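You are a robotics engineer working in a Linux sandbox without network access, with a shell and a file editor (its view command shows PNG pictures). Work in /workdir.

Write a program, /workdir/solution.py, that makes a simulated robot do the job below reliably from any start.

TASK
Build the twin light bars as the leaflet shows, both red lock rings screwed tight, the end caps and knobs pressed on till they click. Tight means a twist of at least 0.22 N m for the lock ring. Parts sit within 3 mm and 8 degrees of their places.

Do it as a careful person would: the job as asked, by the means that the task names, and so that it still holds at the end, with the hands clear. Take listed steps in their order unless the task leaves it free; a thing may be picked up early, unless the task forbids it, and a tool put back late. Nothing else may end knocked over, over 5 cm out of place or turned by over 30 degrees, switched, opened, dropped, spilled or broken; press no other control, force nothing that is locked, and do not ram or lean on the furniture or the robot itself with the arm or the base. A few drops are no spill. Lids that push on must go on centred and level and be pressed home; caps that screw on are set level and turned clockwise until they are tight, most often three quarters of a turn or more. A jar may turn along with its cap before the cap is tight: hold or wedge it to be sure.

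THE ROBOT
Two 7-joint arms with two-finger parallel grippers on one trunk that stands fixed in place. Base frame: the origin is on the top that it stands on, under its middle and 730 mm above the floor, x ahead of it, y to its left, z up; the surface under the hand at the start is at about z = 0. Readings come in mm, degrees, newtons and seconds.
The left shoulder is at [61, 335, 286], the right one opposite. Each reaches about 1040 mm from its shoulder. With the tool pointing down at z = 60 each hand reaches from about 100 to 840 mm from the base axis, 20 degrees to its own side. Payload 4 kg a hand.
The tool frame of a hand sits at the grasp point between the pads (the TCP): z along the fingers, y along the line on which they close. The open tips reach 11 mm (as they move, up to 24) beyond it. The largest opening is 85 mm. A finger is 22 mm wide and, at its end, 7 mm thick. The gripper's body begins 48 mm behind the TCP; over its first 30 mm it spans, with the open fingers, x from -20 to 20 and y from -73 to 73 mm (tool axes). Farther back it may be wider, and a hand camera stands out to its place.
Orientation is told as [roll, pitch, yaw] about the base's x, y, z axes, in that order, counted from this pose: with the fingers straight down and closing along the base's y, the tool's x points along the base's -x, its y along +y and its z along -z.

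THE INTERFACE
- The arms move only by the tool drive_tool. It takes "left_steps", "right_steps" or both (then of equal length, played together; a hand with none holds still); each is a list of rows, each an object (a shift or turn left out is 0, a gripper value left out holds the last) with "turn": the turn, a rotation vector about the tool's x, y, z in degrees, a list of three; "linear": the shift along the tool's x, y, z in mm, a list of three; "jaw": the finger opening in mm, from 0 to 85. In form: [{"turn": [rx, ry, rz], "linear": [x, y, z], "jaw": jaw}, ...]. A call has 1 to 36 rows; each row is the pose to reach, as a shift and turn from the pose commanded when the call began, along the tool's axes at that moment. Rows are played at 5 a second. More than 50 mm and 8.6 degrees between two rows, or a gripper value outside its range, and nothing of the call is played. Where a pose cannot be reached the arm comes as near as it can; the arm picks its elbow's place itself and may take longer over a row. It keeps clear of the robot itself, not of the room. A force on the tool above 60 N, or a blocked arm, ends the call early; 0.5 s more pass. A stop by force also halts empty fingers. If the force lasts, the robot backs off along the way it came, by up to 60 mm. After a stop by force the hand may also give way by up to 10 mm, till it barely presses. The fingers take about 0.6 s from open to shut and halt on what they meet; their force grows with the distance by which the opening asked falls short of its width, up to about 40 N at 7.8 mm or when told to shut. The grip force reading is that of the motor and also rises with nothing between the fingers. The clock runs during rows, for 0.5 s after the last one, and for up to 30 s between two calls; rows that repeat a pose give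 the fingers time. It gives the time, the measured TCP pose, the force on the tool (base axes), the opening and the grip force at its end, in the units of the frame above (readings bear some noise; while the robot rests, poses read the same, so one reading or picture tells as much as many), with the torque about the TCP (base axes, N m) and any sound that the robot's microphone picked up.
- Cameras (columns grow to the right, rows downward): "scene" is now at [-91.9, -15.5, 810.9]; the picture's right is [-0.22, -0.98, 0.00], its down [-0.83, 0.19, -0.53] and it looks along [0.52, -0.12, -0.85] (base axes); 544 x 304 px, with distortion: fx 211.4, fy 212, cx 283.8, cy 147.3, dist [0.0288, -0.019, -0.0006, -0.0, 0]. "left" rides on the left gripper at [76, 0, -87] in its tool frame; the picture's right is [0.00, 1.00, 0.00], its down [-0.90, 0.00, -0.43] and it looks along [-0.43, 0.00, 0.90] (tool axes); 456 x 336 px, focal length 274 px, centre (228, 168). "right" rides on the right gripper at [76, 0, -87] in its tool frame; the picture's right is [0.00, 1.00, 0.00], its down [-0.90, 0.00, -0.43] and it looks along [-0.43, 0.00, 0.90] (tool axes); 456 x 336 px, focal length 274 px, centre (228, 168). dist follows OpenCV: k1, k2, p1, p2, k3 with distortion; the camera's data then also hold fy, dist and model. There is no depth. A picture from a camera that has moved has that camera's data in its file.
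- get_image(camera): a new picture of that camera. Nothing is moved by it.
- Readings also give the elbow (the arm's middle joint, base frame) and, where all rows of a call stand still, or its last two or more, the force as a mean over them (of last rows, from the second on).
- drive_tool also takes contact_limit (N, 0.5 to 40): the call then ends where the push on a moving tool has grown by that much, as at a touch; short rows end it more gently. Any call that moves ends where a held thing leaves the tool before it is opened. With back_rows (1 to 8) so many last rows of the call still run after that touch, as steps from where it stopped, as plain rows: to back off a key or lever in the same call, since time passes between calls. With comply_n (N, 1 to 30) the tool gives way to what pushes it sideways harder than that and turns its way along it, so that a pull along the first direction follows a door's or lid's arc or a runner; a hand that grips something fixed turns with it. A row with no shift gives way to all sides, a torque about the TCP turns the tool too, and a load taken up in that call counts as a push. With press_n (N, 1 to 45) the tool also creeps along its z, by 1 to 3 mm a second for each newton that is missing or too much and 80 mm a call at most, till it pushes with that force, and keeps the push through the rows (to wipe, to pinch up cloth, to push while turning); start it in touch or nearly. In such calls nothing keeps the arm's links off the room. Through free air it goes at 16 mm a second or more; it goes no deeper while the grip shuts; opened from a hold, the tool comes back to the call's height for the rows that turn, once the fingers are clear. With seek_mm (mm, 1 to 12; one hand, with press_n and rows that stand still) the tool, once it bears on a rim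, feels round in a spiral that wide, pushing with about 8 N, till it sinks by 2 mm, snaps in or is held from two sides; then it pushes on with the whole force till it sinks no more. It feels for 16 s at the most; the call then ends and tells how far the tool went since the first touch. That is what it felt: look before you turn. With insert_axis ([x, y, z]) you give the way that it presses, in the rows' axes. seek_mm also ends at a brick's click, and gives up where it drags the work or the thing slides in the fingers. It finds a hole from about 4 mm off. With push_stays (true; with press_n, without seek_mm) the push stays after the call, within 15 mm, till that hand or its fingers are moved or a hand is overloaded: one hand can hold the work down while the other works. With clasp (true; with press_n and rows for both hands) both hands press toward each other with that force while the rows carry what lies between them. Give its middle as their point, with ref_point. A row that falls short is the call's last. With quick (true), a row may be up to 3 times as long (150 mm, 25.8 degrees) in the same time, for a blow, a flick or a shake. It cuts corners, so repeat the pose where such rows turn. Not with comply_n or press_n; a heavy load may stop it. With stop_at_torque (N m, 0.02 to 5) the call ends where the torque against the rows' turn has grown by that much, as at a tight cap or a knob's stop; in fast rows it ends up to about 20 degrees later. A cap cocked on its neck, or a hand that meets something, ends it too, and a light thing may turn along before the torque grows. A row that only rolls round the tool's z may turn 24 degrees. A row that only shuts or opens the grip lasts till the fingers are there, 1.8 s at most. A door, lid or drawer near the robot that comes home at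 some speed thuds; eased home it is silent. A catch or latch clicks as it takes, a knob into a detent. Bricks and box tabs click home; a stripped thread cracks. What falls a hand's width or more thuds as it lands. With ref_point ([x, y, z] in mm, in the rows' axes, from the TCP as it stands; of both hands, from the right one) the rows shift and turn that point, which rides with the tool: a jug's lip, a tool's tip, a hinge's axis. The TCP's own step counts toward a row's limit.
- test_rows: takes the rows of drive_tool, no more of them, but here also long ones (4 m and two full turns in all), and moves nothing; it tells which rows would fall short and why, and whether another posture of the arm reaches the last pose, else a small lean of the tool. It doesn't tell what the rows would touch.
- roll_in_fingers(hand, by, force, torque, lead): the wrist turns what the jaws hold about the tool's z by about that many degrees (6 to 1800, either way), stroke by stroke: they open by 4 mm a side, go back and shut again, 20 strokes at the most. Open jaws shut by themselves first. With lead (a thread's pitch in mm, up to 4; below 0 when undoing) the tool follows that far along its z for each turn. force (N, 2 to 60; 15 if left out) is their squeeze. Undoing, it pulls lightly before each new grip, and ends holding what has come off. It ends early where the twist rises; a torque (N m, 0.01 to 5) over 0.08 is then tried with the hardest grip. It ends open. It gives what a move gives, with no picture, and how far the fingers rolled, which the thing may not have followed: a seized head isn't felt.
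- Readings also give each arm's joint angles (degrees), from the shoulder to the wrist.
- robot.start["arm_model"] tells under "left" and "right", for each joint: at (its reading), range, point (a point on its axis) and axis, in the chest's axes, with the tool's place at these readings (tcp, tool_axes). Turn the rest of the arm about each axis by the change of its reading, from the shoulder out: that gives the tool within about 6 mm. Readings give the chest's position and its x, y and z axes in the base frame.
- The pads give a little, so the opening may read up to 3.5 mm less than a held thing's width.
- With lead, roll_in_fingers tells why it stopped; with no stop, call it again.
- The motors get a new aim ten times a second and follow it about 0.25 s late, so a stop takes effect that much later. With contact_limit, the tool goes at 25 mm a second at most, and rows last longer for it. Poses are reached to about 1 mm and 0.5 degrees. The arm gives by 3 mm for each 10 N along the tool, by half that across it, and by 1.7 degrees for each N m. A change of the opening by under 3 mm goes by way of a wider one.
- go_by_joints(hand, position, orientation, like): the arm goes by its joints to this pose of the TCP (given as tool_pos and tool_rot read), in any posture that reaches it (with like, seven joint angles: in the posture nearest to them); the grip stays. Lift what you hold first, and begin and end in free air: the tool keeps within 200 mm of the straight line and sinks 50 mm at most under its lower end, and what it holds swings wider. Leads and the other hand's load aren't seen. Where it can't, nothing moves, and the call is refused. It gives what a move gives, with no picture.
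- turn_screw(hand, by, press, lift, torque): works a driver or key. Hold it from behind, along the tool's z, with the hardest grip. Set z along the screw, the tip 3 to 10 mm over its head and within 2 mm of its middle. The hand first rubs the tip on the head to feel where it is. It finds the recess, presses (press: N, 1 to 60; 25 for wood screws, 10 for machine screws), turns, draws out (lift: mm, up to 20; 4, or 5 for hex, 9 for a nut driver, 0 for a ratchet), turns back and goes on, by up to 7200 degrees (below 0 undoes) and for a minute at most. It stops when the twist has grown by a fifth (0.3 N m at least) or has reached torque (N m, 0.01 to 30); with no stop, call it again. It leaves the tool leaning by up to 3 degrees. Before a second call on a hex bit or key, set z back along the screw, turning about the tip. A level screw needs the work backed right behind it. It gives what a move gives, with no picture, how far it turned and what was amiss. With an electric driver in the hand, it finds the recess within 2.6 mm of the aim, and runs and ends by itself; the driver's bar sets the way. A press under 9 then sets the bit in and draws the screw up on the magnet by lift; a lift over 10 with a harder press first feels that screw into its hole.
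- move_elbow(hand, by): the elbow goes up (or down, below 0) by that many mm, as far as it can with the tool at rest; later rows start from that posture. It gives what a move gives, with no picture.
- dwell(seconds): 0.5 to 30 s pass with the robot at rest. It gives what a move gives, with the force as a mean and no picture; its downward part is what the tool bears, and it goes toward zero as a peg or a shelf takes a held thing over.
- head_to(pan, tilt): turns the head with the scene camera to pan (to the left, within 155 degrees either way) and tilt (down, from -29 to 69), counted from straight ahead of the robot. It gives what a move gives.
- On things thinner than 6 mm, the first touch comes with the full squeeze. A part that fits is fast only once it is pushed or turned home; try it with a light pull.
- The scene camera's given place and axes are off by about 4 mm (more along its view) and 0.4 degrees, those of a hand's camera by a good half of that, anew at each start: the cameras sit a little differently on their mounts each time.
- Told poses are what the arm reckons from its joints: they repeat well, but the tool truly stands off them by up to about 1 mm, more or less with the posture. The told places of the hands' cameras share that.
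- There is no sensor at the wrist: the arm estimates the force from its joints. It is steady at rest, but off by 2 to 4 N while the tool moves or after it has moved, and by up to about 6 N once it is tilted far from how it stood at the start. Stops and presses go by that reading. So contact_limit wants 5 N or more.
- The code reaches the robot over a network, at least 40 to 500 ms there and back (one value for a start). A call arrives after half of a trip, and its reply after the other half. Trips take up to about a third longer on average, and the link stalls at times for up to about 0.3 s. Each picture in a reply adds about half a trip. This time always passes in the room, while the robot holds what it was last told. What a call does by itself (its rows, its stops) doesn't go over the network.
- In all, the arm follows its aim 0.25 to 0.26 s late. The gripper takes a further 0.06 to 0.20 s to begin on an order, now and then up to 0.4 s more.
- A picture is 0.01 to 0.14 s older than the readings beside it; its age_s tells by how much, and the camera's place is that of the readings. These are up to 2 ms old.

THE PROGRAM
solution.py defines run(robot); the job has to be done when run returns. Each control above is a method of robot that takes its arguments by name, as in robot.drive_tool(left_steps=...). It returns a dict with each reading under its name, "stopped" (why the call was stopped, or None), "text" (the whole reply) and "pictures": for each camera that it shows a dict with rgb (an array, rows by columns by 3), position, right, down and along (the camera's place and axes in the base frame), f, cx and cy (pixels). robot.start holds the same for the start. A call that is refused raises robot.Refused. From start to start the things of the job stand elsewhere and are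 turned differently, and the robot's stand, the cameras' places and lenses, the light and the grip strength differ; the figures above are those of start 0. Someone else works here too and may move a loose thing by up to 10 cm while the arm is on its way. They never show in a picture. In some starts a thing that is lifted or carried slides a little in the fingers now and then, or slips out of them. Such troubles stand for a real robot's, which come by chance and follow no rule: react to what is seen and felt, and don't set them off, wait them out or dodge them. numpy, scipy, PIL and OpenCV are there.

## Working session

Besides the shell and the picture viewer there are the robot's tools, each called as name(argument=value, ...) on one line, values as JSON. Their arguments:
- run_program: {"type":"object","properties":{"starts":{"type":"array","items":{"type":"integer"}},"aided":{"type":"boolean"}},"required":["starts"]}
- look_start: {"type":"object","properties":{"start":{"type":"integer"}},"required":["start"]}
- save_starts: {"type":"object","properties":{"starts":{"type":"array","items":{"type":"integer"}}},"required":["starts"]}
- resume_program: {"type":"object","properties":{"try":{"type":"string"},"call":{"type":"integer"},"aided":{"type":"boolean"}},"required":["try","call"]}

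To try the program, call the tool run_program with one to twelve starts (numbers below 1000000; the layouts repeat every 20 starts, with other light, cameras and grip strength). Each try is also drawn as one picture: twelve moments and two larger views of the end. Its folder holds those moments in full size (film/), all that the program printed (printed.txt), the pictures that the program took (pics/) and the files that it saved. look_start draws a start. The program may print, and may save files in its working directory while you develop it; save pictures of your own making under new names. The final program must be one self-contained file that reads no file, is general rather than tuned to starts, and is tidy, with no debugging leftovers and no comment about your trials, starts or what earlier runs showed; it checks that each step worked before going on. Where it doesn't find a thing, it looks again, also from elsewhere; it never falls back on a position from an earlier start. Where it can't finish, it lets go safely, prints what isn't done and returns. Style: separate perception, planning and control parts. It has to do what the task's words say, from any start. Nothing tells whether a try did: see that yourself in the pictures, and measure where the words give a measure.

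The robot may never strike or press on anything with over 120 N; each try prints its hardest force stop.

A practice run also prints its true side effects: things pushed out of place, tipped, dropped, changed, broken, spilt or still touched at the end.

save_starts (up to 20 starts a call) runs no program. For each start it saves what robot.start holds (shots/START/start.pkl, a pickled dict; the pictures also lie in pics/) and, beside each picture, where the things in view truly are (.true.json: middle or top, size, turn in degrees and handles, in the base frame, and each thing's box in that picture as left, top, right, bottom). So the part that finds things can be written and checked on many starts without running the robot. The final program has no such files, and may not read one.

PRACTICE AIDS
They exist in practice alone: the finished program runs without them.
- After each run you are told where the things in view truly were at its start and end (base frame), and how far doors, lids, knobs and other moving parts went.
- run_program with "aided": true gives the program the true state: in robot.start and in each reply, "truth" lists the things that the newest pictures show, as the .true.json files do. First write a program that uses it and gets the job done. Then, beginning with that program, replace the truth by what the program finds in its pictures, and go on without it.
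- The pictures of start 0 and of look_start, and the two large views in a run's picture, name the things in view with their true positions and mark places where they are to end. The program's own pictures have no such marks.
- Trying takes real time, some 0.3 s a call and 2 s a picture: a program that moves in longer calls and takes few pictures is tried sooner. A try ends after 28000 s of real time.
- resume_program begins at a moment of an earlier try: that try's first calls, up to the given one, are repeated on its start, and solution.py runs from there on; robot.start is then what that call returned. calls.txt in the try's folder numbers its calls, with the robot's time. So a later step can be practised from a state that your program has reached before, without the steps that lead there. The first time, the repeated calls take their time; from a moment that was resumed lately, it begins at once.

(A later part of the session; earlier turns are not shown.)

```bash
cd /workdir/dev; cat src/c_fit.py src/d_find.py
```

```text
# =============================================================================
# Perception
# =============================================================================

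# Each colour's bounds, as logarithms, in brightness, brightness over the surroundings, red over green, green over blue.
COLOURS = {
    "red": ((-3, -3, 0.55, 0.1), (1, 3, 1.4, 0.6)),
    "yellow": ((-3, -3, 0.1, 0.5), (1, 3, 0.32, 1.3)),
    "brass": ((-1.3, -3, 0.03, 0.18), (1, 3, 0.3, 0.9)),
    "blue": ((-3, -3, -0.8, -0.9), (1, 3, -0.25, -0.33)),
    "sky": ((-3, -3, -0.25, -0.3), (1, 3, -0.06, -0.06)),
    "dark": ((-4, -3, -0.1, -0.12), (-0.42, 0.3, 0.1, 0.1)),
    "black": ((-4, -3, -0.1, -0.12), (-0.42, -0.1, 0.1, 0.1)),
    "white": ((-0.5, 0.06, -0.06, -0.06), (2, 3, 0.06, 0.08)),
    "pale": ((-0.55, -3, -0.08, -0.1), (2, 3, 0.1, 0.22)),
}
COLOUR_BLUR = (0.2, 0.08, 0.05, 0.08)
FAINT_EDGE, PLAIN_EDGE = 0.02, 0.12
LEAST_SUPPORT = 0.35


def sample(image, pixels):
    """Bilinear values of an image at an array of (column, row) places."""
    shape = pixels.shape[:-1] + image.shape[2:]
    if pixels.size == 0:
        return np.zeros(shape)
    grid = pixels.reshape(len(pixels), -1, 2).astype(np.float32)
    return cv2.remap(image, grid, None, cv2.INTER_LINEAR, borderMode=cv2.BORDER_CONSTANT).reshape(shape)


class View:
    """A hand camera's picture, with the poses of the camera and the tool."""

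    def __init__(self, picture, mount, opening):
        self.rgb = np.ascontiguousarray(picture["rgb"], np.uint8)
        self.focal = picture["f"]
        self.centre = np.array([picture["cx"], picture["cy"]]) - 0.5
        told = np.eye(4)
        told[:3] = np.transpose([picture[key] for key in ("right", "down", "along", "position")])
        self.tool = told @ inverse(CAMERA_MOUNT)
        self.pose = self.tool @ mount
        self.clear = np.zeros(self.rgb.shape[:2], np.float32)
        self.clear[3:-3, 3:-3] = 1
        self.clear[self.silhouette(carry(self.tool, finger_hulls(opening)), 2)] = 0
        self.cache = {}

    def tone(self, gamma):
        return (self.rgb / np.float32(np.percentile(self.rgb[::3, ::3], 70))) ** gamma

    def detail(self):
        """The picture without its broad shades."""
        tone = self.tone(0.5)
        return cv2.GaussianBlur(tone, (0, 0), 0.9) - cv2.GaussianBlur(tone, (0, 0), 3)

    def slopes(self):
        """How the colour changes along the rows and along the columns."""
        if "slopes" not in self.cache:
            tone = cv2.transform(cv2.GaussianBlur(self.tone(0.7), (0, 0), 0.7), 2 * np.eye(3) - 1 / 3)
            self.cache["slopes"] = [cv2.Scharr(tone, -1, dx, 1 - dx) / 32 for dx in (1, 0)]
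        return self.cache["slopes"]

    def tints(self):
        """The picture in the terms of COLOURS, with the table taken as grey."""
        grey = cv2.transform(self.rgb, np.full((1, 3), 1 / 3))
        low, high = np.percentile(grey[::3, ::3], (55, 90))
        table = np.float32(np.median(self.rgb[(grey >= low) & (grey <= high)], axis=0))
        red, green, blue = cv2.split(np.log(cv2.GaussianBlur(self.rgb / table, (0, 0), 0.7) + 0.05))
        around = cv2.medianBlur(grey, 2 * int(28 * self.focal / max(self.pose[2, 3], 80)) + 1)
        bright = (red + green + blue) / 3
        return bright, bright - np.log(around / table.mean() + 0.05), red - green, green - blue

    def paint(self, colour):
        """How well each pixel shows a colour, from 0 to 255."""
        if colour not in self.cache:
            tints = self.tints()
            for name, bounds in COLOURS.items():
                within = [np.minimum(tint - low, high - tint) / blur
                          for tint, low, high, blur in zip(tints, *bounds, COLOUR_BLUR)]
                self.cache[name] = np.uint8(255 * np.clip(np.min(within, axis=0) + 0.5, 0, 1))
        return self.cache[colour]

    def likeness(self, colour, pixels):
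        """How well these pixels show a colour (0 to 1), and whether they show anything."""
        shown = sample(self.clear, pixels)
        return np.array([sample(self.paint(colour), pixels) * shown / 255, shown])

    def pixels(self, in_camera):
        return self.centre + self.focal * in_camera[..., :2] / np.maximum(in_camera[..., 2:], 5)

    def project(self, points):
        return self.pixels(carry(inverse(self.pose), points))

    def on_level(self, pixels, z):
        """Where the rays through these pixels meet the level z."""
        flat = (np.asarray(pixels, float) - self.centre) / self.focal
        rays = flat @ self.pose[:3, :2].T + self.pose[:3, 2]
        return self.pose[:3, 3] + rays * (z - self.pose[2, 3]) / np.minimum(rays[..., 2:], -1e-3)

    def borrow(self, other, image, z):
        """An image of another view as this view would see it if everything lay at the level z."""
        size = self.clear.shape[::-1]
        frame = np.float32(list(product((0, size[0]), (0, size[1]))))
        warp = cv2.getPerspectiveTransform(np.float32(other.project(self.on_level(frame, z))), frame)
        return cv2.warpPerspective(image, warp, size)

    def silhouette(self, hulls, margin):
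        mask = np.zeros(self.rgb.shape[:2], np.uint8)
        for corners in hulls:
            outline = cv2.convexHull(np.round(self.project(corners) * 8).astype(np.int32))
            cv2.fillConvexPoly(mask, outline, 1, shift=3)
        return cv2.dilate(mask, np.ones((2 * margin + 1,) * 2, np.uint8)) > 0

    def without(self, hulls, margin=2):
        """This view, with what these bodies hide left out."""
        view = copy(self)
        view.clear = self.clear * ~self.silhouette(hulls, margin)
        return view

    def changed_since(self, earlier):
        """This view, with colours only where it differs from an earlier one from the same place."""
        now, then = self.detail(), self.borrow(earlier, earlier.detail(), DECK)
        unlike, busy = (cv2.blur(np.abs(image).sum(2), (5, 5)) for image in (now - then, then))
        changed = cv2.dilate(np.uint8(unlike > 0.05 + 0.6 * busy), np.ones((11, 11), np.uint8))
        view = copy(self)
        view.cache = {colour: self.paint(colour) * changed for colour in COLOURS}
        return view

    def contrast(self, pixels, normals):
        """How fast the colour changes along the normals."""
        return length(sum(sample(slope, pixels) * normals[..., i, None] for i, slope in enumerate(self.slopes())))

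    def outline(self, shape, in_camera):
        """A shape's visible edge points, with their pixels and their normals in the picture."""
        points, tangents = shape.visible_edges(inverse(in_camera)[:3, 3])
        pixels = self.pixels(carry(in_camera, points))
        along = self.pixels(carry(in_camera, points + 0.1 * tangents)) - pixels
        return points, pixels, along[:, ::-1] * [1, -1] / (length(along)[:, None] + 1e-9)

    def match(self, shape, in_camera, reach):
        """Pairs a shape's edge points with the picture's edges within so many pixels."""
        points, pixels, normals = self.outline(shape, in_camera)
        shown = sample(self.clear, pixels) > 0.99
        steps = np.arange(-reach - 0.5, reach + 0.6, 0.5)
        profile = self.contrast(pixels[:, None] + steps[:, None] * normals[:, None], normals[:, None])
        profile = ndimage.gaussian_filter1d(profile, 0.8, axis=1, mode="nearest")
        before, middle, after = profile[:, :-2], profile[:, 1:-1], profile[:, 2:]
        peaks = middle * ((middle >= before) & (middle > after))
        appeal = np.sqrt(peaks) * np.exp(-0.5 * (steps[1:-1] / reach) ** 2)
        best = np.arange(len(points)), appeal.argmax(1)
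        bend = np.maximum(2 * middle[best] - before[best] - after[best], 1e-6)
        offsets = steps[1:-1][best[1]] + 0.25 * np.clip((after[best] - before[best]) / bend, -1, 1)
        weights = np.clip((peaks[best] - FAINT_EDGE) / (PLAIN_EDGE - FAINT_EDGE), 0, 1)
        return points[shown], (pixels + offsets[:, None] * normals)[shown], normals[shown], weights[shown]


@dataclass
class Fit:
    """How a shape lies on the edges of some pictures."""
    values: np.ndarray = None
    support: float = 0.0  # the share of its edge points that the pictures bear out
    count: int = 0  # of its edge points in the pictures
    pose: np.ndarray = None
    colour: float = 1.0  # how well the pictures show its colours there

    @property
    def score(self):
        return self.support * np.sqrt(self.colour)

    @property
    def evidence(self):
        """Grows with each edge that is borne out, and shrinks with each that is missing."""
        return (self.support - LEAST_SUPPORT) * self.count * np.sqrt(self.colour)


def fit_edges(views, shape, in_camera, spread, reaches=(4, 3, 2, 2, 1.5, 1.5)):
    """Finds the values for which in_camera(values, view) lays a shape on the pictures' edges.

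    The values start at zero and are expected within their spread.
    """
    spread = np.asarray(spread, float)
    values = np.zeros(len(spread))
    for reach in reaches:
        pairs = [view.match(shape, in_camera(values, view), reach) for view in views]
        strength = np.concatenate([[]] + [pair[3] for pair in pairs])
        if len(strength) < 12:
            return Fit(values)

        def misses(trial):
            return np.concatenate([((view.pixels(carry(in_camera(trial, view), points)) - found) * normals).sum(1)
                                   for view, (points, found, normals, _) in zip(views, pairs)])

        miss = misses(values)
        slope = np.transpose([(misses(values + step) - miss) / 0.01 for step in 0.01 * np.eye(len(values))])
        for _ in range(4):
            weight = strength / (1 + (miss / (0.35 * reach)) ** 2)
            stiffness = slope.T * weight @ slope + np.diag(spread ** -2)
            step = -np.linalg.solve(stiffness, slope.T * weight @ miss + values / spread ** 2)
            values, miss = values + step, miss + slope @ step
    return Fit(values, np.mean(np.sqrt(strength) * np.exp(-0.5 * (miss / 0.7) ** 2)), len(strength))


def fit_pose(views, shape, pose, spread, pivot=None, **options):
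    """Refines a pose along and about those axes of a pivot frame (its own if none is given) that have a spread."""
    pivot = pose if pivot is None else pivot
    spread, in_pivot = np.asarray(spread, float), inverse(pivot) @ pose
    axes = np.eye(6)[spread > 0]

    def moved(values):
        change = values @ axes
        return pivot @ pose_of(change[:3], change[3:]) @ in_pivot

    fit = fit_edges(views, shape, lambda values, view: inverse(view.pose) @ moved(values), spread[spread > 0], **options)
    return replace(fit, pose=moved(fit.values))


CELL, BARE = 2.5, -50.0
CORNER = np.array([-60.0, -620])
GRID = CORNER + CELL * np.indices((336, 496)).transpose(1, 2, 0)
NUDGES = np.array(list(product(range(-12, 13, 2), range(-12, 13, 2), [0])))
LEVELS = (8, 16, 26, 36, 48, 62, 80, 103, 132, 160, 185, 210, 235, 260)


def likely_spots(views, patch, levels, ceiling=np.inf, grid=GRID):
    """The places under a ceiling where the pictures agree on a lone patch of a colour, from the best down."""
    colour, points = patch
    size = np.clip(length(points[:, :2] - points[:, :2].mean(0)).mean(), 3, 15) / CELL
    levels, scores = [z for z in levels if z < np.max(ceiling)] or levels[:1], []
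    for z in levels:
        level = np.dstack([grid, np.full(grid.shape[:2], z)])
        votes, shown = sum(view.likeness(colour, view.project(level)) for view in views)
        share = votes / (shown + 0.5)
        lone = cv2.GaussianBlur(share, (0, 0), size) - cv2.GaussianBlur(share, (0, 0), 3 * size)
        scores.append(lone * (z < ceiling))
    score = np.max(scores, axis=0)
    peaks = (score == ndimage.maximum_filter(score, 7)) & (score > 0.02)
    spots = np.c_[grid[peaks], np.take(levels, np.argmax(scores, axis=0)[peaks])]
    return list(spots[np.argsort(-score[peaks])])


def colour_match(views, kind, poses):
    """For each pose, how well the pictures show the kind's colours there."""
    shares = []
    for colour, points in kind.patches:
        places = carry(np.array(poses), points)
        votes, shown = sum(view.likeness(colour, view.project(places)) for view in views).mean(2)
        shares.append((votes + 0.001) / (shown + 0.05))
    return np.prod(shares, axis=0) ** (1 / len(shares))


def showing(views, part, share=0.5):
    """The views that show at least this share of a part."""
    return [view for view in views if sample(view.clear, view.project(part.points)).mean() >= share]


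def fit_part(views, part, spread, reaches):
    """Refines a part's pose along the base's axes and about its middle, and weighs its colours there."""
    fit = fit_pose(views, part.kind.shape, part.pose, spread, pose_of(part.middle), reaches=reaches)
    return replace(fit, colour=colour_match(views, part.kind, [fit.pose])[0]) if views else fit


def guesses(views, part, yaws):
    """Poses near a part's, shifted on the level and turned by one of the yaws, that show its colours."""
    kind = part.kind
    poses = np.array([turned_about(carry(part.pose, kind.anchor), (0, 0, yaw)) @ part.pose for yaw in yaws])
    best = poses[colour_match(views, kind, poses).argmax()]
    matches = colour_match(views, kind, [shifted(best, nudge) for nudge in NUDGES])
    if matches.max() < 0.25:
        return []
    poses = shifted(poses, NUDGES[matches > 0.95 * matches.max()].mean(0))
    matches = colour_match(views, kind, poses)
    starts = np.roll(np.arange(len(poses)), -matches.argmax())[::1 if kind.extent > 150 else 8]
    return list(poses[starts[matches[starts] >= 0.7 * matches.max()]])


def settle(views, part, play=360):
    """Fits of a part as it rests, near where it is thought to be and with its yaw within the play."""
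    period = min(part.kind.symmetry if part.stands else 360, play)
    poses = [part.pose] + guesses(views, part, np.arange(-period / 2, period / 2 + 0.1, 3))
    views = showing(views, Part(part.kind, poses[-1]))
    spread = (3, 3, 0, 0, 0, 10 if period else 0)
    return [fit_part(views, Part(part.kind, pose), spread, (5, 3, 2, 2)) for pose in poses]


def best_of(fits):
    return max(fits, key=lambda fit: fit.score, default=Fit())


def search(views, kind, count):
    """Fits of a kind standing on the table, from the best down."""
    spots = likely_spots(views, kind.patches[0], kind.anchor[2:])[:count + 6]
    fits = [best_of(settle(views, Part(kind, pose_of(spot - kind.anchor)))) for spot in spots]
    return sorted(fits, key=lambda fit: -fit.score)


@lru_cache
def tumbled(kind):
    """All ways in which a part may lie, with its anchor at the origin."""
    rolls = (0, 90) if kind.symmetry == 360 else (0,)
    return np.array([upright(yaw=yaw) @ pose_of(turn=(0, tilt, 0)) @ upright(yaw=roll) @ pose_of(-kind.anchor)
                     for yaw, tilt, roll in product(np.arange(0, 360, 7.5), np.arange(0, 181, 7.5), rolls)])


def tumbled_guesses(views, kind, spot):
    """Unlike poses in any orientation that show a kind's colours around a spot, from the likeliest down."""
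    poses = shifted(tumbled(kind), spot)
    for stride in (10, 10, 6, 4, 4):
        nudges = stride * np.vstack([np.eye(3), -np.eye(3), np.zeros(3)])
        matches = np.array([colour_match(views, kind, shifted(poses, nudge)) for nudge in nudges])
        pulls = (matches / matches.max(0)) ** 20
        poses[:, :3, 3] += (pulls / pulls.sum(0)).T @ nudges
        lowest = poses[:, 2, 3] + (poses[:, 2, :3] @ kind.shape.corners.T).min(1)
        gap = lowest - DECK * (lowest > DECK - 8)
        poses[:, 2, 3] -= gap * (gap < 12)
    lies_flat = np.abs(np.sin(2 * np.arccos(poses[:, 2, 2].clip(-1, 1)))) < 0.1
    rank = colour_match(views, kind, poses) * (1 + 0.1 * lies_flat)
    landmarks = carry(poses, kind.shape.corners if kind.symmetry == 360 else box([0], [0], (-kind.extent, kind.extent)))
    chosen, least = [], max(0.5 * rank.max(), 0.2)
    while len(chosen) < 40 and rank.max() > least:
        chosen.append(rank.argmax())
        rank[length(landmarks - landmarks[chosen[-1]]).max(1) < 9] = 0
    return poses[chosen]


def fit_tumbled(views, kind, poses):
    """Fits a part freely from each of the poses, then tries the best of them the other ways up."""
    def refine(pose, turn=0):
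        part = Part(kind, pose @ turned_about(kind.middle, (turn, 0, 0)))
        return fit_part(views, part, (4, 4, 4, 10, 10, 10), (6, 4, 3, 2, 2, 1.5))

    best = max(map(refine, poses), key=lambda fit: fit.evidence)
    best = max((refine(best.pose, turn) for turn in (0, 90, 180, 270)), key=lambda fit: fit.evidence)
    if not kind.shape.marks:
        return best
    marks = Shape(kind.shape.solids, kind.shape.marks, marks_only=True)
    note("marks", *[round(fit_pose(views, marks, f.pose, (0.3,) * 3 + (0,) * 3, reaches=(1.5, 1.5)).evidence, 1) for f in (best, refine(best.pose, 180))])  #DEV
    return max(best, refine(best.pose, 180),
               key=lambda fit: fit_pose(views, marks, fit.pose, (0.3, 0.3, 0.3, 0, 0, 0), reaches=(1.5, 1.5)).evidence)


def raised_points(views):
    """Points on whatever stands up from the table, by stereo between pictures from nearby places."""
    first, details = views[0], [view.detail() for view in views]
    levels = first.pose[2, 3] * (1 - 1 / np.arange(0.96, 3.6, 0.02))
    costs = np.zeros((len(levels), *first.clear.shape), np.float32)
    for cost, level in zip(costs, levels):
        for view, detail in zip(views[1:], details[1:]):
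            unlike = cv2.absdiff(first.borrow(view, detail, level), details[0])
            hidden = 1 - first.clear * first.borrow(view, view.clear, level)
            cost += cv2.blur(cv2.transform(unlike, np.ones((1, 3))) + 10 * hidden, (5, 5))
    best = np.array([row.argmin(0) for row in costs.swapaxes(0, 1)])
    least, shared = costs.min(0), costs[0] < 3
    for number, cost in enumerate(costs):
        cost[abs(best - number) <= 4] = np.inf
    sure = (least + 0.01 < 0.6 * costs.min(0)) & shared & (levels[best] > 8)
    index = np.where(sure, best, -1).astype(np.int16)
    cv2.filterSpeckles(index, -1, 25, 1)
    return first.on_level(np.argwhere(index >= 0)[:, ::-1], levels[index[index >= 0]][:, None])


def shows_label(view, battery):
    """Whether a dark line of print runs along the battery's side that faces -y."""
    side = carry(battery, np.stack(np.meshgrid(np.arange(-20, 21), [-18], np.arange(10, 27, 0.5)), -1)[0])
    profile = np.log(sample(view.rgb, view.project(side))[..., 1].mean(0) + 1)
    above, below = np.maximum.accumulate(profile[::-1])[::-1], np.maximum.accumulate(profile)
    note("label", round((np.minimum(above, below) - profile).max(), 2))  #DEV
    return (np.minimum(above, below) - profile).max() > 0.05


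def fit_load(view, load):
    """Fits a part between the pads: where it was gripped, unless it plainly has slid."""
    pads = view.tool @ pose_of((0, 0, 15))

    def fit(slide, spread):
        return fit_pose([view], load.kind.shape, view.tool @ slide @ load.pose, spread, pads)

    steady = fit(np.eye(4), (1, 0, 0.3, 0, 0.2, 0))
    slides = product((0, -6, 6), (0, -6, 6), (0, -8, 8)) if steady.support < load.kind.clarity + 0.15 else [(0, 0, 0)]
    slid = max((fit(pose_of((x, 0, z)) @ turned_about((0, 0, 15), (0, turn, 0)), (3, 0, 3, 0, 5, 0))
                for x, z, turn in slides), key=lambda fit: fit.support)
    note("held", *[((inverse(view.tool) @ f.pose - load.pose)[[0, 2], 3], round(turn_of(inverse(view.tool) @ f.pose @ inverse(load.pose))[1], 1), round(f.support, 2)) for f in (steady, slid)], "SLID" * bool(slid.support > steady.support + 0.15))  #DEV
    return slid if slid.support > steady.support + 0.15 else steady
```

```bash
cd /workdir/dev; cat src/e_depth.py src/f_reach.py
```

```text
def cells_of(points):
    cells = np.round((points[..., :2] - CORNER) / CELL).astype(np.int32)
    return np.clip(cells, 0, np.array(GRID.shape[:2]) - 1)


def disc(radius):
    reach = int(radius / CELL)
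    return np.uint8(length(np.indices((2 * reach + 1,) * 2).T - reach) <= reach + 0.3)


def stamp(heights, hull, height):
    """Sets the cells under a convex hull to a height."""
    cv2.fillConvexPoly(heights, cv2.convexHull(np.int32(cells_of(hull)[:, ::-1])), float(height))


def hulls_of(parts):
    return [hull for part in parts for hull in part.hulls()]


def heights_of(parts):
    """A map of how high the parts stand."""
    heights = np.full(GRID.shape[:2], BARE, np.float32)
    for hull in sorted(hulls_of(parts), key=lambda hull: hull[:, 2].max()):
        stamp(heights, hull, hull[:, 2].max())
    return heights


def shape_of(parts):
    shapes = [part.kind.shape.placed(part.pose) for part in parts]
    return sum(shapes[1:], shapes[0])


def unblocked(view, target, others):
    """A view without whatever of the others stands between the camera and the target."""
    points = (0.8 * target.points + 0.2 * target.middle)[::3]
    hulls = []
    for other in others:
        local = inverse(other.pose)
        hulls += [carry(other.pose, solid.corners) for solid in other.kind.shape.solids
                  if other is not target and solid.hides(carry(local, points), carry(local, view.pose[:3, 3])).any()]
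    return view.without(hulls)


class Bench:
    """What is known of the table: the plinth, the parts on and around it, and the heights of all else."""

    def __init__(self):
        self.plinth = None
        self.fitted, self.loose = [], []
        self.clutter = heights_of([])
        self.work_area = np.zeros(GRID.shape[:2], np.uint8)
        self.last_seen = {}

    def built(self):
        return [self.plinth] + [seat.placed(self.plinth.pose) for seat in self.fitted] if self.plinth else []

    def known(self):
        return self.built() + self.loose

    def assembly(self):
        """The plinth and everything that is fitted to it, as one part."""
        return Part(replace(PLINTH, shape=shape_of([Part(PLINTH, np.eye(4))] + self.fitted)), self.plinth.pose)

    def below(self, seat):
        """The fitted parts that this seat stands on."""
        return [other for other in self.fitted if apart(other.pose, seat.pose) < 1]

    def lacking(self, kind):
        """How many parts of a kind are neither fitted nor known to be loose."""
        return sum(part.kind is kind for part in SEATS) - sum(part.kind is kind for part in self.fitted + self.loose)

    def forget(self, part):
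        """Takes a part off the list of the loose ones, and keeps its place as one to look for it."""
        self.last_seen[part.kind] = part.middle
        if part in self.loose:
            self.loose.remove(part)

    def ceiling(self, kind):
        """A map of how high a stray part may reach; it isn't sought far away, among other things or on the robot."""
        near = CELL * ndimage.distance_transform_edt(self.work_area == 0) < 160
        heaps, _ = ndimage.label(cv2.morphologyEx(np.uint8(self.clutter > 0), cv2.MORPH_CLOSE, disc(40)))
        foreign = (heaps > 0) & (np.bincount(heaps.ravel())[heaps] > (80 / CELL) ** 2)
        free = ~foreign & (length(GRID[:, :, None] - COLUMNS).min(2) > COLUMN_RADIUS - 10)
        return (cv2.dilate(heights_of(self.known()), disc(10)).clip(0) + kind.height + 11) * (near & free)

    # ---- From views of the whole table

    def find_plinth(self, rounds):
        """Finds the bare plinth in the best of some rounds of pictures, and tells whether it did."""
        best = best_of(fit for views in rounds for fit in search(views, PLINTH, 0))
        note("plinth found", round(best.score, 2))  #DEV
        self.plinth = Part(PLINTH, best.pose) if best.score > PLINTH.clarity else None
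        return self.plinth is not None

    def calibrate(self, views):
        """Gives the camera's true place on the hand, from views of the bare plinth from several sides."""
        def mount(values):
            return CAMERA_MOUNT @ pose_of(values[:3], values[3:6])

        def plinth(values):
            return self.plinth.pose @ upright(values[6], values[7], 0, values[8])

        fit = fit_edges(views, PLINTH.shape, lambda values, view: inverse(view.tool @ mount(values)) @ plinth(values),
                        (3, 3, 4, 0.5, 0.5, 0.5, 5, 5, 3), reaches=(8, 8, 6, 4, 3, 2, 2, 1.5, 1.5))
        note("mount", fit.values, round(fit.support, 2))  #DEV
        if fit.support < 0.5:
            return None
        self.plinth.pose = plinth(fit.values)
        return mount(fit.values)

    def take_stock(self, views):
        """Finds the parts that stand on the table, the tall ones first as they may hide the others."""
        self.loose = []
        for kind in KINDS:
            for fit in search([view.without(hulls_of(self.known()), 1) for view in views], kind, self.lacking(kind)):
                if fit.score > 0.25: note("found" if self.lacking(kind) and fit.score > kind.clarity else "spare", kind.name, fit.pose[:3, 3], round(fit.score, 2))  #DEV
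                alone = all(apart(fit.pose, part.pose) > 18 for part in self.loose)
                if self.lacking(kind) and fit.score > kind.clarity and alone:
                    self.loose.append(Part(kind, fit.pose))
        stamp(self.work_area, np.vstack(hulls_of(self.known())), 1)

    def map_clutter(self, rounds):
        """Takes the heights of everything that is no part of the kit."""
        for first, *others in zip(*rounds):
            points = raised_points([first.without(hulls_of(self.known()), 6), *others])
            np.maximum.at(self.clutter, tuple(cells_of(points).T), points[:, 2])
        self.clutter = cv2.morphologyEx(self.clutter, cv2.MORPH_CLOSE, disc(20))

    def review(self, views):
        """Follows the plinth if it was moved, and forgets the loose parts that are no longer in their places."""
        whole = self.assembly()
        fit = best_of(settle(views, whole, play=12))
        if fit.score < 2 * PLINTH.clarity:
            fit = best_of([fit] + search(views, whole.kind, 0))
        note("review plinth", fit.pose[:2, 3] - whole.pose[:2, 3], round(fit.score, 2))  #DEV
        if fit.score > 1.5 * PLINTH.clarity:
            self.plinth.pose = fit.pose
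        for part in list(self.loose):
            seeing = [unblocked(view, part, self.known()) for view in showing(views, part)]
            fit = fit_part(seeing, part, (1, 1, 0, 0, 0, 0), (3, 2, 2))
            if fit.score < 0.85 * part.kind.clarity or not part.stands:
                note("review gone", part.kind.name, part.pose[:3, 3], round(fit.score, 2))  #DEV
                self.forget(part)

    def suspects(self, views, first_views, kind):
        """Places to look closely for a missing part: where its colours have appeared, and where it may stand."""
        views = [view.without(hulls_of(self.known()[1:]), 1) for view in views]
        changes = [view.changed_since(first) for view, first in zip(views, first_views)]
        ceiling = self.ceiling(kind)
        rankings = [likely_spots(changes, patch, LEVELS, ceiling) for patch in kind.patches]
        spots = [spots[rank] for rank in range(self.lacking(kind) + 2) for spots in rankings if rank < len(spots)]
        spots += [Part(kind, fit.pose).middle for fit in search(views, kind, 0)
                  if fit.score > 0.7 * kind.clarity and ceiling[tuple(cells_of(fit.pose[:3, 3]))]]
        for spot in (self.last_seen.get(kind, self.plinth.middle), self.plinth.middle):
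            spots.append(np.append(spot[:2], max(ceiling[tuple(cells_of(spot))] - kind.height, 10)))
        note("suspects", kind.name, *np.round(spots).astype(int))  #DEV
        return [spot for i, spot in enumerate(spots) if all(length(spot - other) > 30 for other in spots[:i])]

    # ---- From close views

    def overlap(self, part):
        """The share of a supposed part that lies within things already known."""
        points = carry(part.pose, np.vstack([points for _, points in part.kind.patches]))
        inside = [solid.contains(carry(inverse(other.pose), points))
                  for other in self.known() for solid in other.kind.shape.solids]
        return np.any(inside, axis=0).mean()

    def rests(self, part):
        """Whether a supposed part comes down to the table or to something known."""
        under = cv2.dilate(heights_of(self.known()), disc(5))[tuple(cells_of(part.points).T)]
        return -5 < part.points[:, 2].min() < max(under.max(), 0) + 5

    def identify(self, views, kind, spot):
        """Looks for a part that lies in any way near a spot, and lists it as loose if it is there."""
        reach = int((45 + kind.extent) / CELL)
        window = tuple(slice(max(cell - reach, 0), cell + reach) for cell in cells_of(spot))
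        for place in likely_spots(views, kind.patches[0], LEVELS, self.ceiling(kind)[window], GRID[window])[:4]:
            poses = tumbled_guesses(views, kind, place)
            if len(poses) == 0 or self.overlap(Part(kind, poses[0])) > 0.6:
                continue
            fit = fit_tumbled([unblocked(view, Part(kind, poses[0]), self.known()) for view in views], kind, poses)
            part = Part(kind, fit.pose)
            if kind is TUBE and lean_of(part.pose) > 90:
                part.pose = part.pose @ turned_about(kind.middle, (180, 0, 0))
            note("identify", kind.name, part.middle, "lean", round(lean_of(part.pose)), round(fit.support, 2), round(fit.colour, 2), "overlap", round(self.overlap(part), 2), round(fit.score, 2))  #DEV
            plausible = self.overlap(part) < 0.3 and self.rests(part) and len(showing(views, part)) > 1
            if plausible and fit.score > 0.75 * kind.clarity:
                if part.stands:
                    part.pose = upright(*part.middle[:2], 0, yaw_of(part.pose))
                for view in views: view.fits.append((kind.name, part.pose))  #DEV
                for hull in part.hulls():
                    stamp(self.clutter, hull, BARE)
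                self.loose.append(part)
                return True
        return False

    def locate(self, view, part):
        """Brings a loose part's pose up to date, and tells how well it is seen: from 1 up, plainly."""
        fits = settle([unblocked(view, part, self.known())], part, play=90 if part.stands else 6)
        fit = max(fits, key=lambda fit: fit.support * (3 + fit.colour))
        plainness = fit.support / (0.8 * part.kind.clarity)
        if part.kind is ADAPTER and part.stands:
            peg = fit_pose([view], PEG, fit.pose, (0.5, 0.5, 0, 0, 0, 8), reaches=(2, 2, 1.5, 1.5, 1.5))
            fit.pose = upright(*fit.pose[:3, 3], yaw_of(peg.pose))
        note("locate", part.kind.name, fit.pose[:3, 3], fit.pose[:2, 3] - part.pose[:2, 3], round(angle_between(fit.pose, part.pose)), round(fit.colour, 2), round(fit.support, 2))  #DEV
        view.fits.append((part.kind.name, fit.pose))  #DEV
        if plainness > 1:
            part.pose = fit.pose
        return plainness

    def follow_plinth(self, view):
        """Brings the plinth's pose up to date, and tells whether it is seen."""
        view = unblocked(view, self.plinth, self.loose)
        fit = fit_pose([view], self.assembly().kind.shape, self.plinth.pose, (3, 3, 0, 0, 0, 1))
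        note("plinth", fit.pose[:2, 3] - self.plinth.pose[:2, 3], round(yaw_of(fit.pose), 2), round(fit.support, 2))  #DEV
        view.fits.append(("plinth", fit.pose))  #DEV
        if fit.support > LEAST_SUPPORT:
            self.plinth.pose = fit.pose
        return fit.support > LEAST_SUPPORT

    def sight(self, view, seat):
        """Where a seat is, by the plinth and by the parts right under it; None if they aren't seen."""
        if not self.follow_plinth(view):
            return None
        if not self.below(seat):
            return self.plinth.pose @ seat.pose
        fit = fit_pose([unblocked(view, self.plinth, self.loose)], shape_of(self.below(seat)[-2:]), self.plinth.pose,
                       (1, 1, 0, 0, 0, 0), reaches=(3, 2, 1.5, 1.5))
        note("tower", fit.pose[:2, 3] - self.plinth.pose[:2, 3], round(fit.support, 2))  #DEV
        view.fits += [(p.kind.name, fit.pose @ p.pose) for p in self.below(seat)[-2:]]  #DEV
        return fit.pose @ seat.pose if fit.support > LEAST_SUPPORT else None

    def check_seat(self, view, seat):
        """Lists a part as fitted or not by whether it is seen on its seat, and gives the gap under it."""
        kind, place = seat.kind, self.plinth.pose @ seat.pose
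        best = max((fit_part([view], Part(kind, raised(place, gap)), (0.3, 0.3, 3, 0, 0, 0), (4, 3, 2, 2, 1.5))
                    for gap in (0, 5, 10)), key=lambda fit: fit.support)
        note("seated", kind.name, best.pose[:3, 3] - place[:3, 3], round(best.colour, 2), round(best.support, 2))  #DEV
        view.fits.append((kind.name, best.pose))  #DEV
        seen = best.support > LEAST_SUPPORT and best.score > 0.6 * kind.clarity
        gap = best.pose[2, 3] - place[2, 3] if seen else np.inf
        if seat in self.fitted:
            self.fitted.remove(seat)
            self.forget(Part(kind, place))
        if gap < SEATED + (THREAD_LENGTH if kind is RING else kind.entry * kind.clicks):
            self.fitted.append(seat)
        return gap


# =============================================================================
# Planning
# =============================================================================

SIDES = {"left": 1, "right": -1}
SHOULDER = np.array([60.0, 330, 286])
UPPER_ARM, FOREARM, WRIST_TO_TCP = 421.0, 314.5, 309.5

# Tool poses (x, y, z, yaw, tilt) of the left arm; the right arm's are their mirror images.
LOOKOUTS = ((340, 270, 310, 125, -10), (290, 40, 310, 140, -10), (400, 170, 310, 80, 0), (440, 210, 310, 25, 0),
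            (330, 80, 310, 0, 0), (440, 60, 380, 10, -25), (430, 390, 380, 15, -25))
STEREO_STEPS = ((0, 0), (45, 0), (0, -45))
PARKED, PARKED_JOINTS = (380, 470, 370, 120, 0), [-88, 21, -88, 90, 21, 89, 60]


def tool_pose(x, y, z, yaw, tilt=0.0):
    """The tool pointing down, then tilted about its closing line (camera upward)."""
    return upright(x, y, z, yaw) @ pose_of(turn=(0, tilt, 0)) @ DOWN


def own_side(side, x, y, z, yaw, tilt):
    return tool_pose(x, SIDES[side] * y, z, SIDES[side] * yaw, tilt)


def shoulder_of(side):
    return SHOULDER * (1, SIDES[side], 1)


def wrist_of(tool):
    return tool[:3, 3] - WRIST_TO_TCP * tool[:3, 2]


class Posture:
    """An arm with its elbow up and its tool at a pose."""

    def __init__(self, side, tool):
        self.wrist = wrist_of(tool)
        line = self.wrist - shoulder_of(side)
        self.span = length(line)
        line /= self.span
        level = length(line[:2])
        ahead = np.array([line[0], line[1], 0]) / level
        self.bearing = np.degrees(np.arccos(ahead[0]))
        self.out = SIDES[side] * np.array([-ahead[1], ahead[0], 0])
        self.up = (0, 0, level) - line[2] * ahead
        span = min(max(self.span, 150), 730)
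        along = (UPPER_ARM ** 2 - FOREARM ** 2 + span ** 2) / (2 * span)
        upper_arm = along * line + np.sqrt(UPPER_ARM ** 2 - along ** 2) * self.up
        self.elbow = shoulder_of(side) + upper_arm
        self.lead = upper_arm @ ahead  # near zero, the shoulder may flip over
        forearm = (self.wrist - self.elbow) / length(self.wrist - self.elbow)
        in_tool = forearm @ tool[:3, :3]
        inward = forearm[2] * ahead - (0, 0, forearm @ ahead)
        self.bend, self.roll, self.twist = np.degrees(np.arctan2(
            (length(in_tool[:2]), -SIDES[side] * in_tool[1], tool[:3, 2] @ self.out),
            (in_tool[2], in_tool[0], tool[:3, 2] @ inward)))

    def swivel(self, elbow):
        """The angle by which an elbow has swung outward from the raised one."""
        return np.degrees(np.arctan2((elbow - self.wrist) @ self.out, (elbow - self.wrist) @ self.up))

    def strain(self):
        """A cost for how near the arm is to its limits; infinite beyond them."""
        used = np.array([(self.span - 660) / 60, (300 - self.span) / 45, (90 - self.lead) / 130, (self.bend - 98) / 16,
                         (20 - self.bend) / 21, (abs(self.roll) - 120) / 48, (abs(self.twist) - 90) / 50,
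                         (self.bearing - 95) / 30]).clip(0)
        return 2 * used @ used + self.span / 1000 + abs(self.roll) / 500 if used.max() < 1 else np.inf

    def forearm_points(self):
        return (np.linspace(self.wrist, self.elbow, 8)[:, None] + dots(45, -25)).reshape(-1, 3)


def lean_and_yaw(tool):
    """Splits a tool's orientation into a turn about the vertical and a lean after it."""
    axis = np.cross(tool[:3, 2], (0, 0, 1))
    lean = axis / (length(axis) + 1e-12) * lean_of(tool @ DOWN)
    return lean, yaw_of(pose_of(turn=-lean) @ tool @ DOWN)


def line_between(start, goal, stride, full_turns=0):
    """Poses from start to goal, at most a stride and a row's turn apart."""
    (lean, yaw), (end_lean, end_yaw) = lean_and_yaw(start), lean_and_yaw(goal)
    shift, turn = goal[:3, 3] - start[:3, 3], wrapped(end_yaw - yaw) + 360 * full_turns
    count = int(max(length(shift) / stride, (abs(turn) + length(end_lean - lean)) / 8.3)) + 1
    return [pose_of(start[:3, 3] + share * shift, lean + share * (end_lean - lean))
            @ upright(yaw=yaw + share * turn) @ DOWN for share in np.arange(1, count + 1) / count]


def route_between(side, start, goal):
    """A way to the goal that keeps the wrist off its stops and goes round the arm's own column."""
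    def end_roll(poses):
        return abs(np.unwrap([Posture(side, pose).roll for pose in poses], period=360)[-1])

    def radial(pose):
        return (wrist_of(pose) - shoulder_of(side)) * (1, 1, 0)

    least = min(length(radial(start)), length(radial(goal)), 380)
    routes = [[start] + [shifted(pose, radial(pose) * max(least / length(radial(pose)) - 1, 0))
                         for pose in line_between(start, goal, 32, turns)] for turns in (0, 1, -1)]
    return min(routes, key=lambda route: end_roll(route) + len(route))
```

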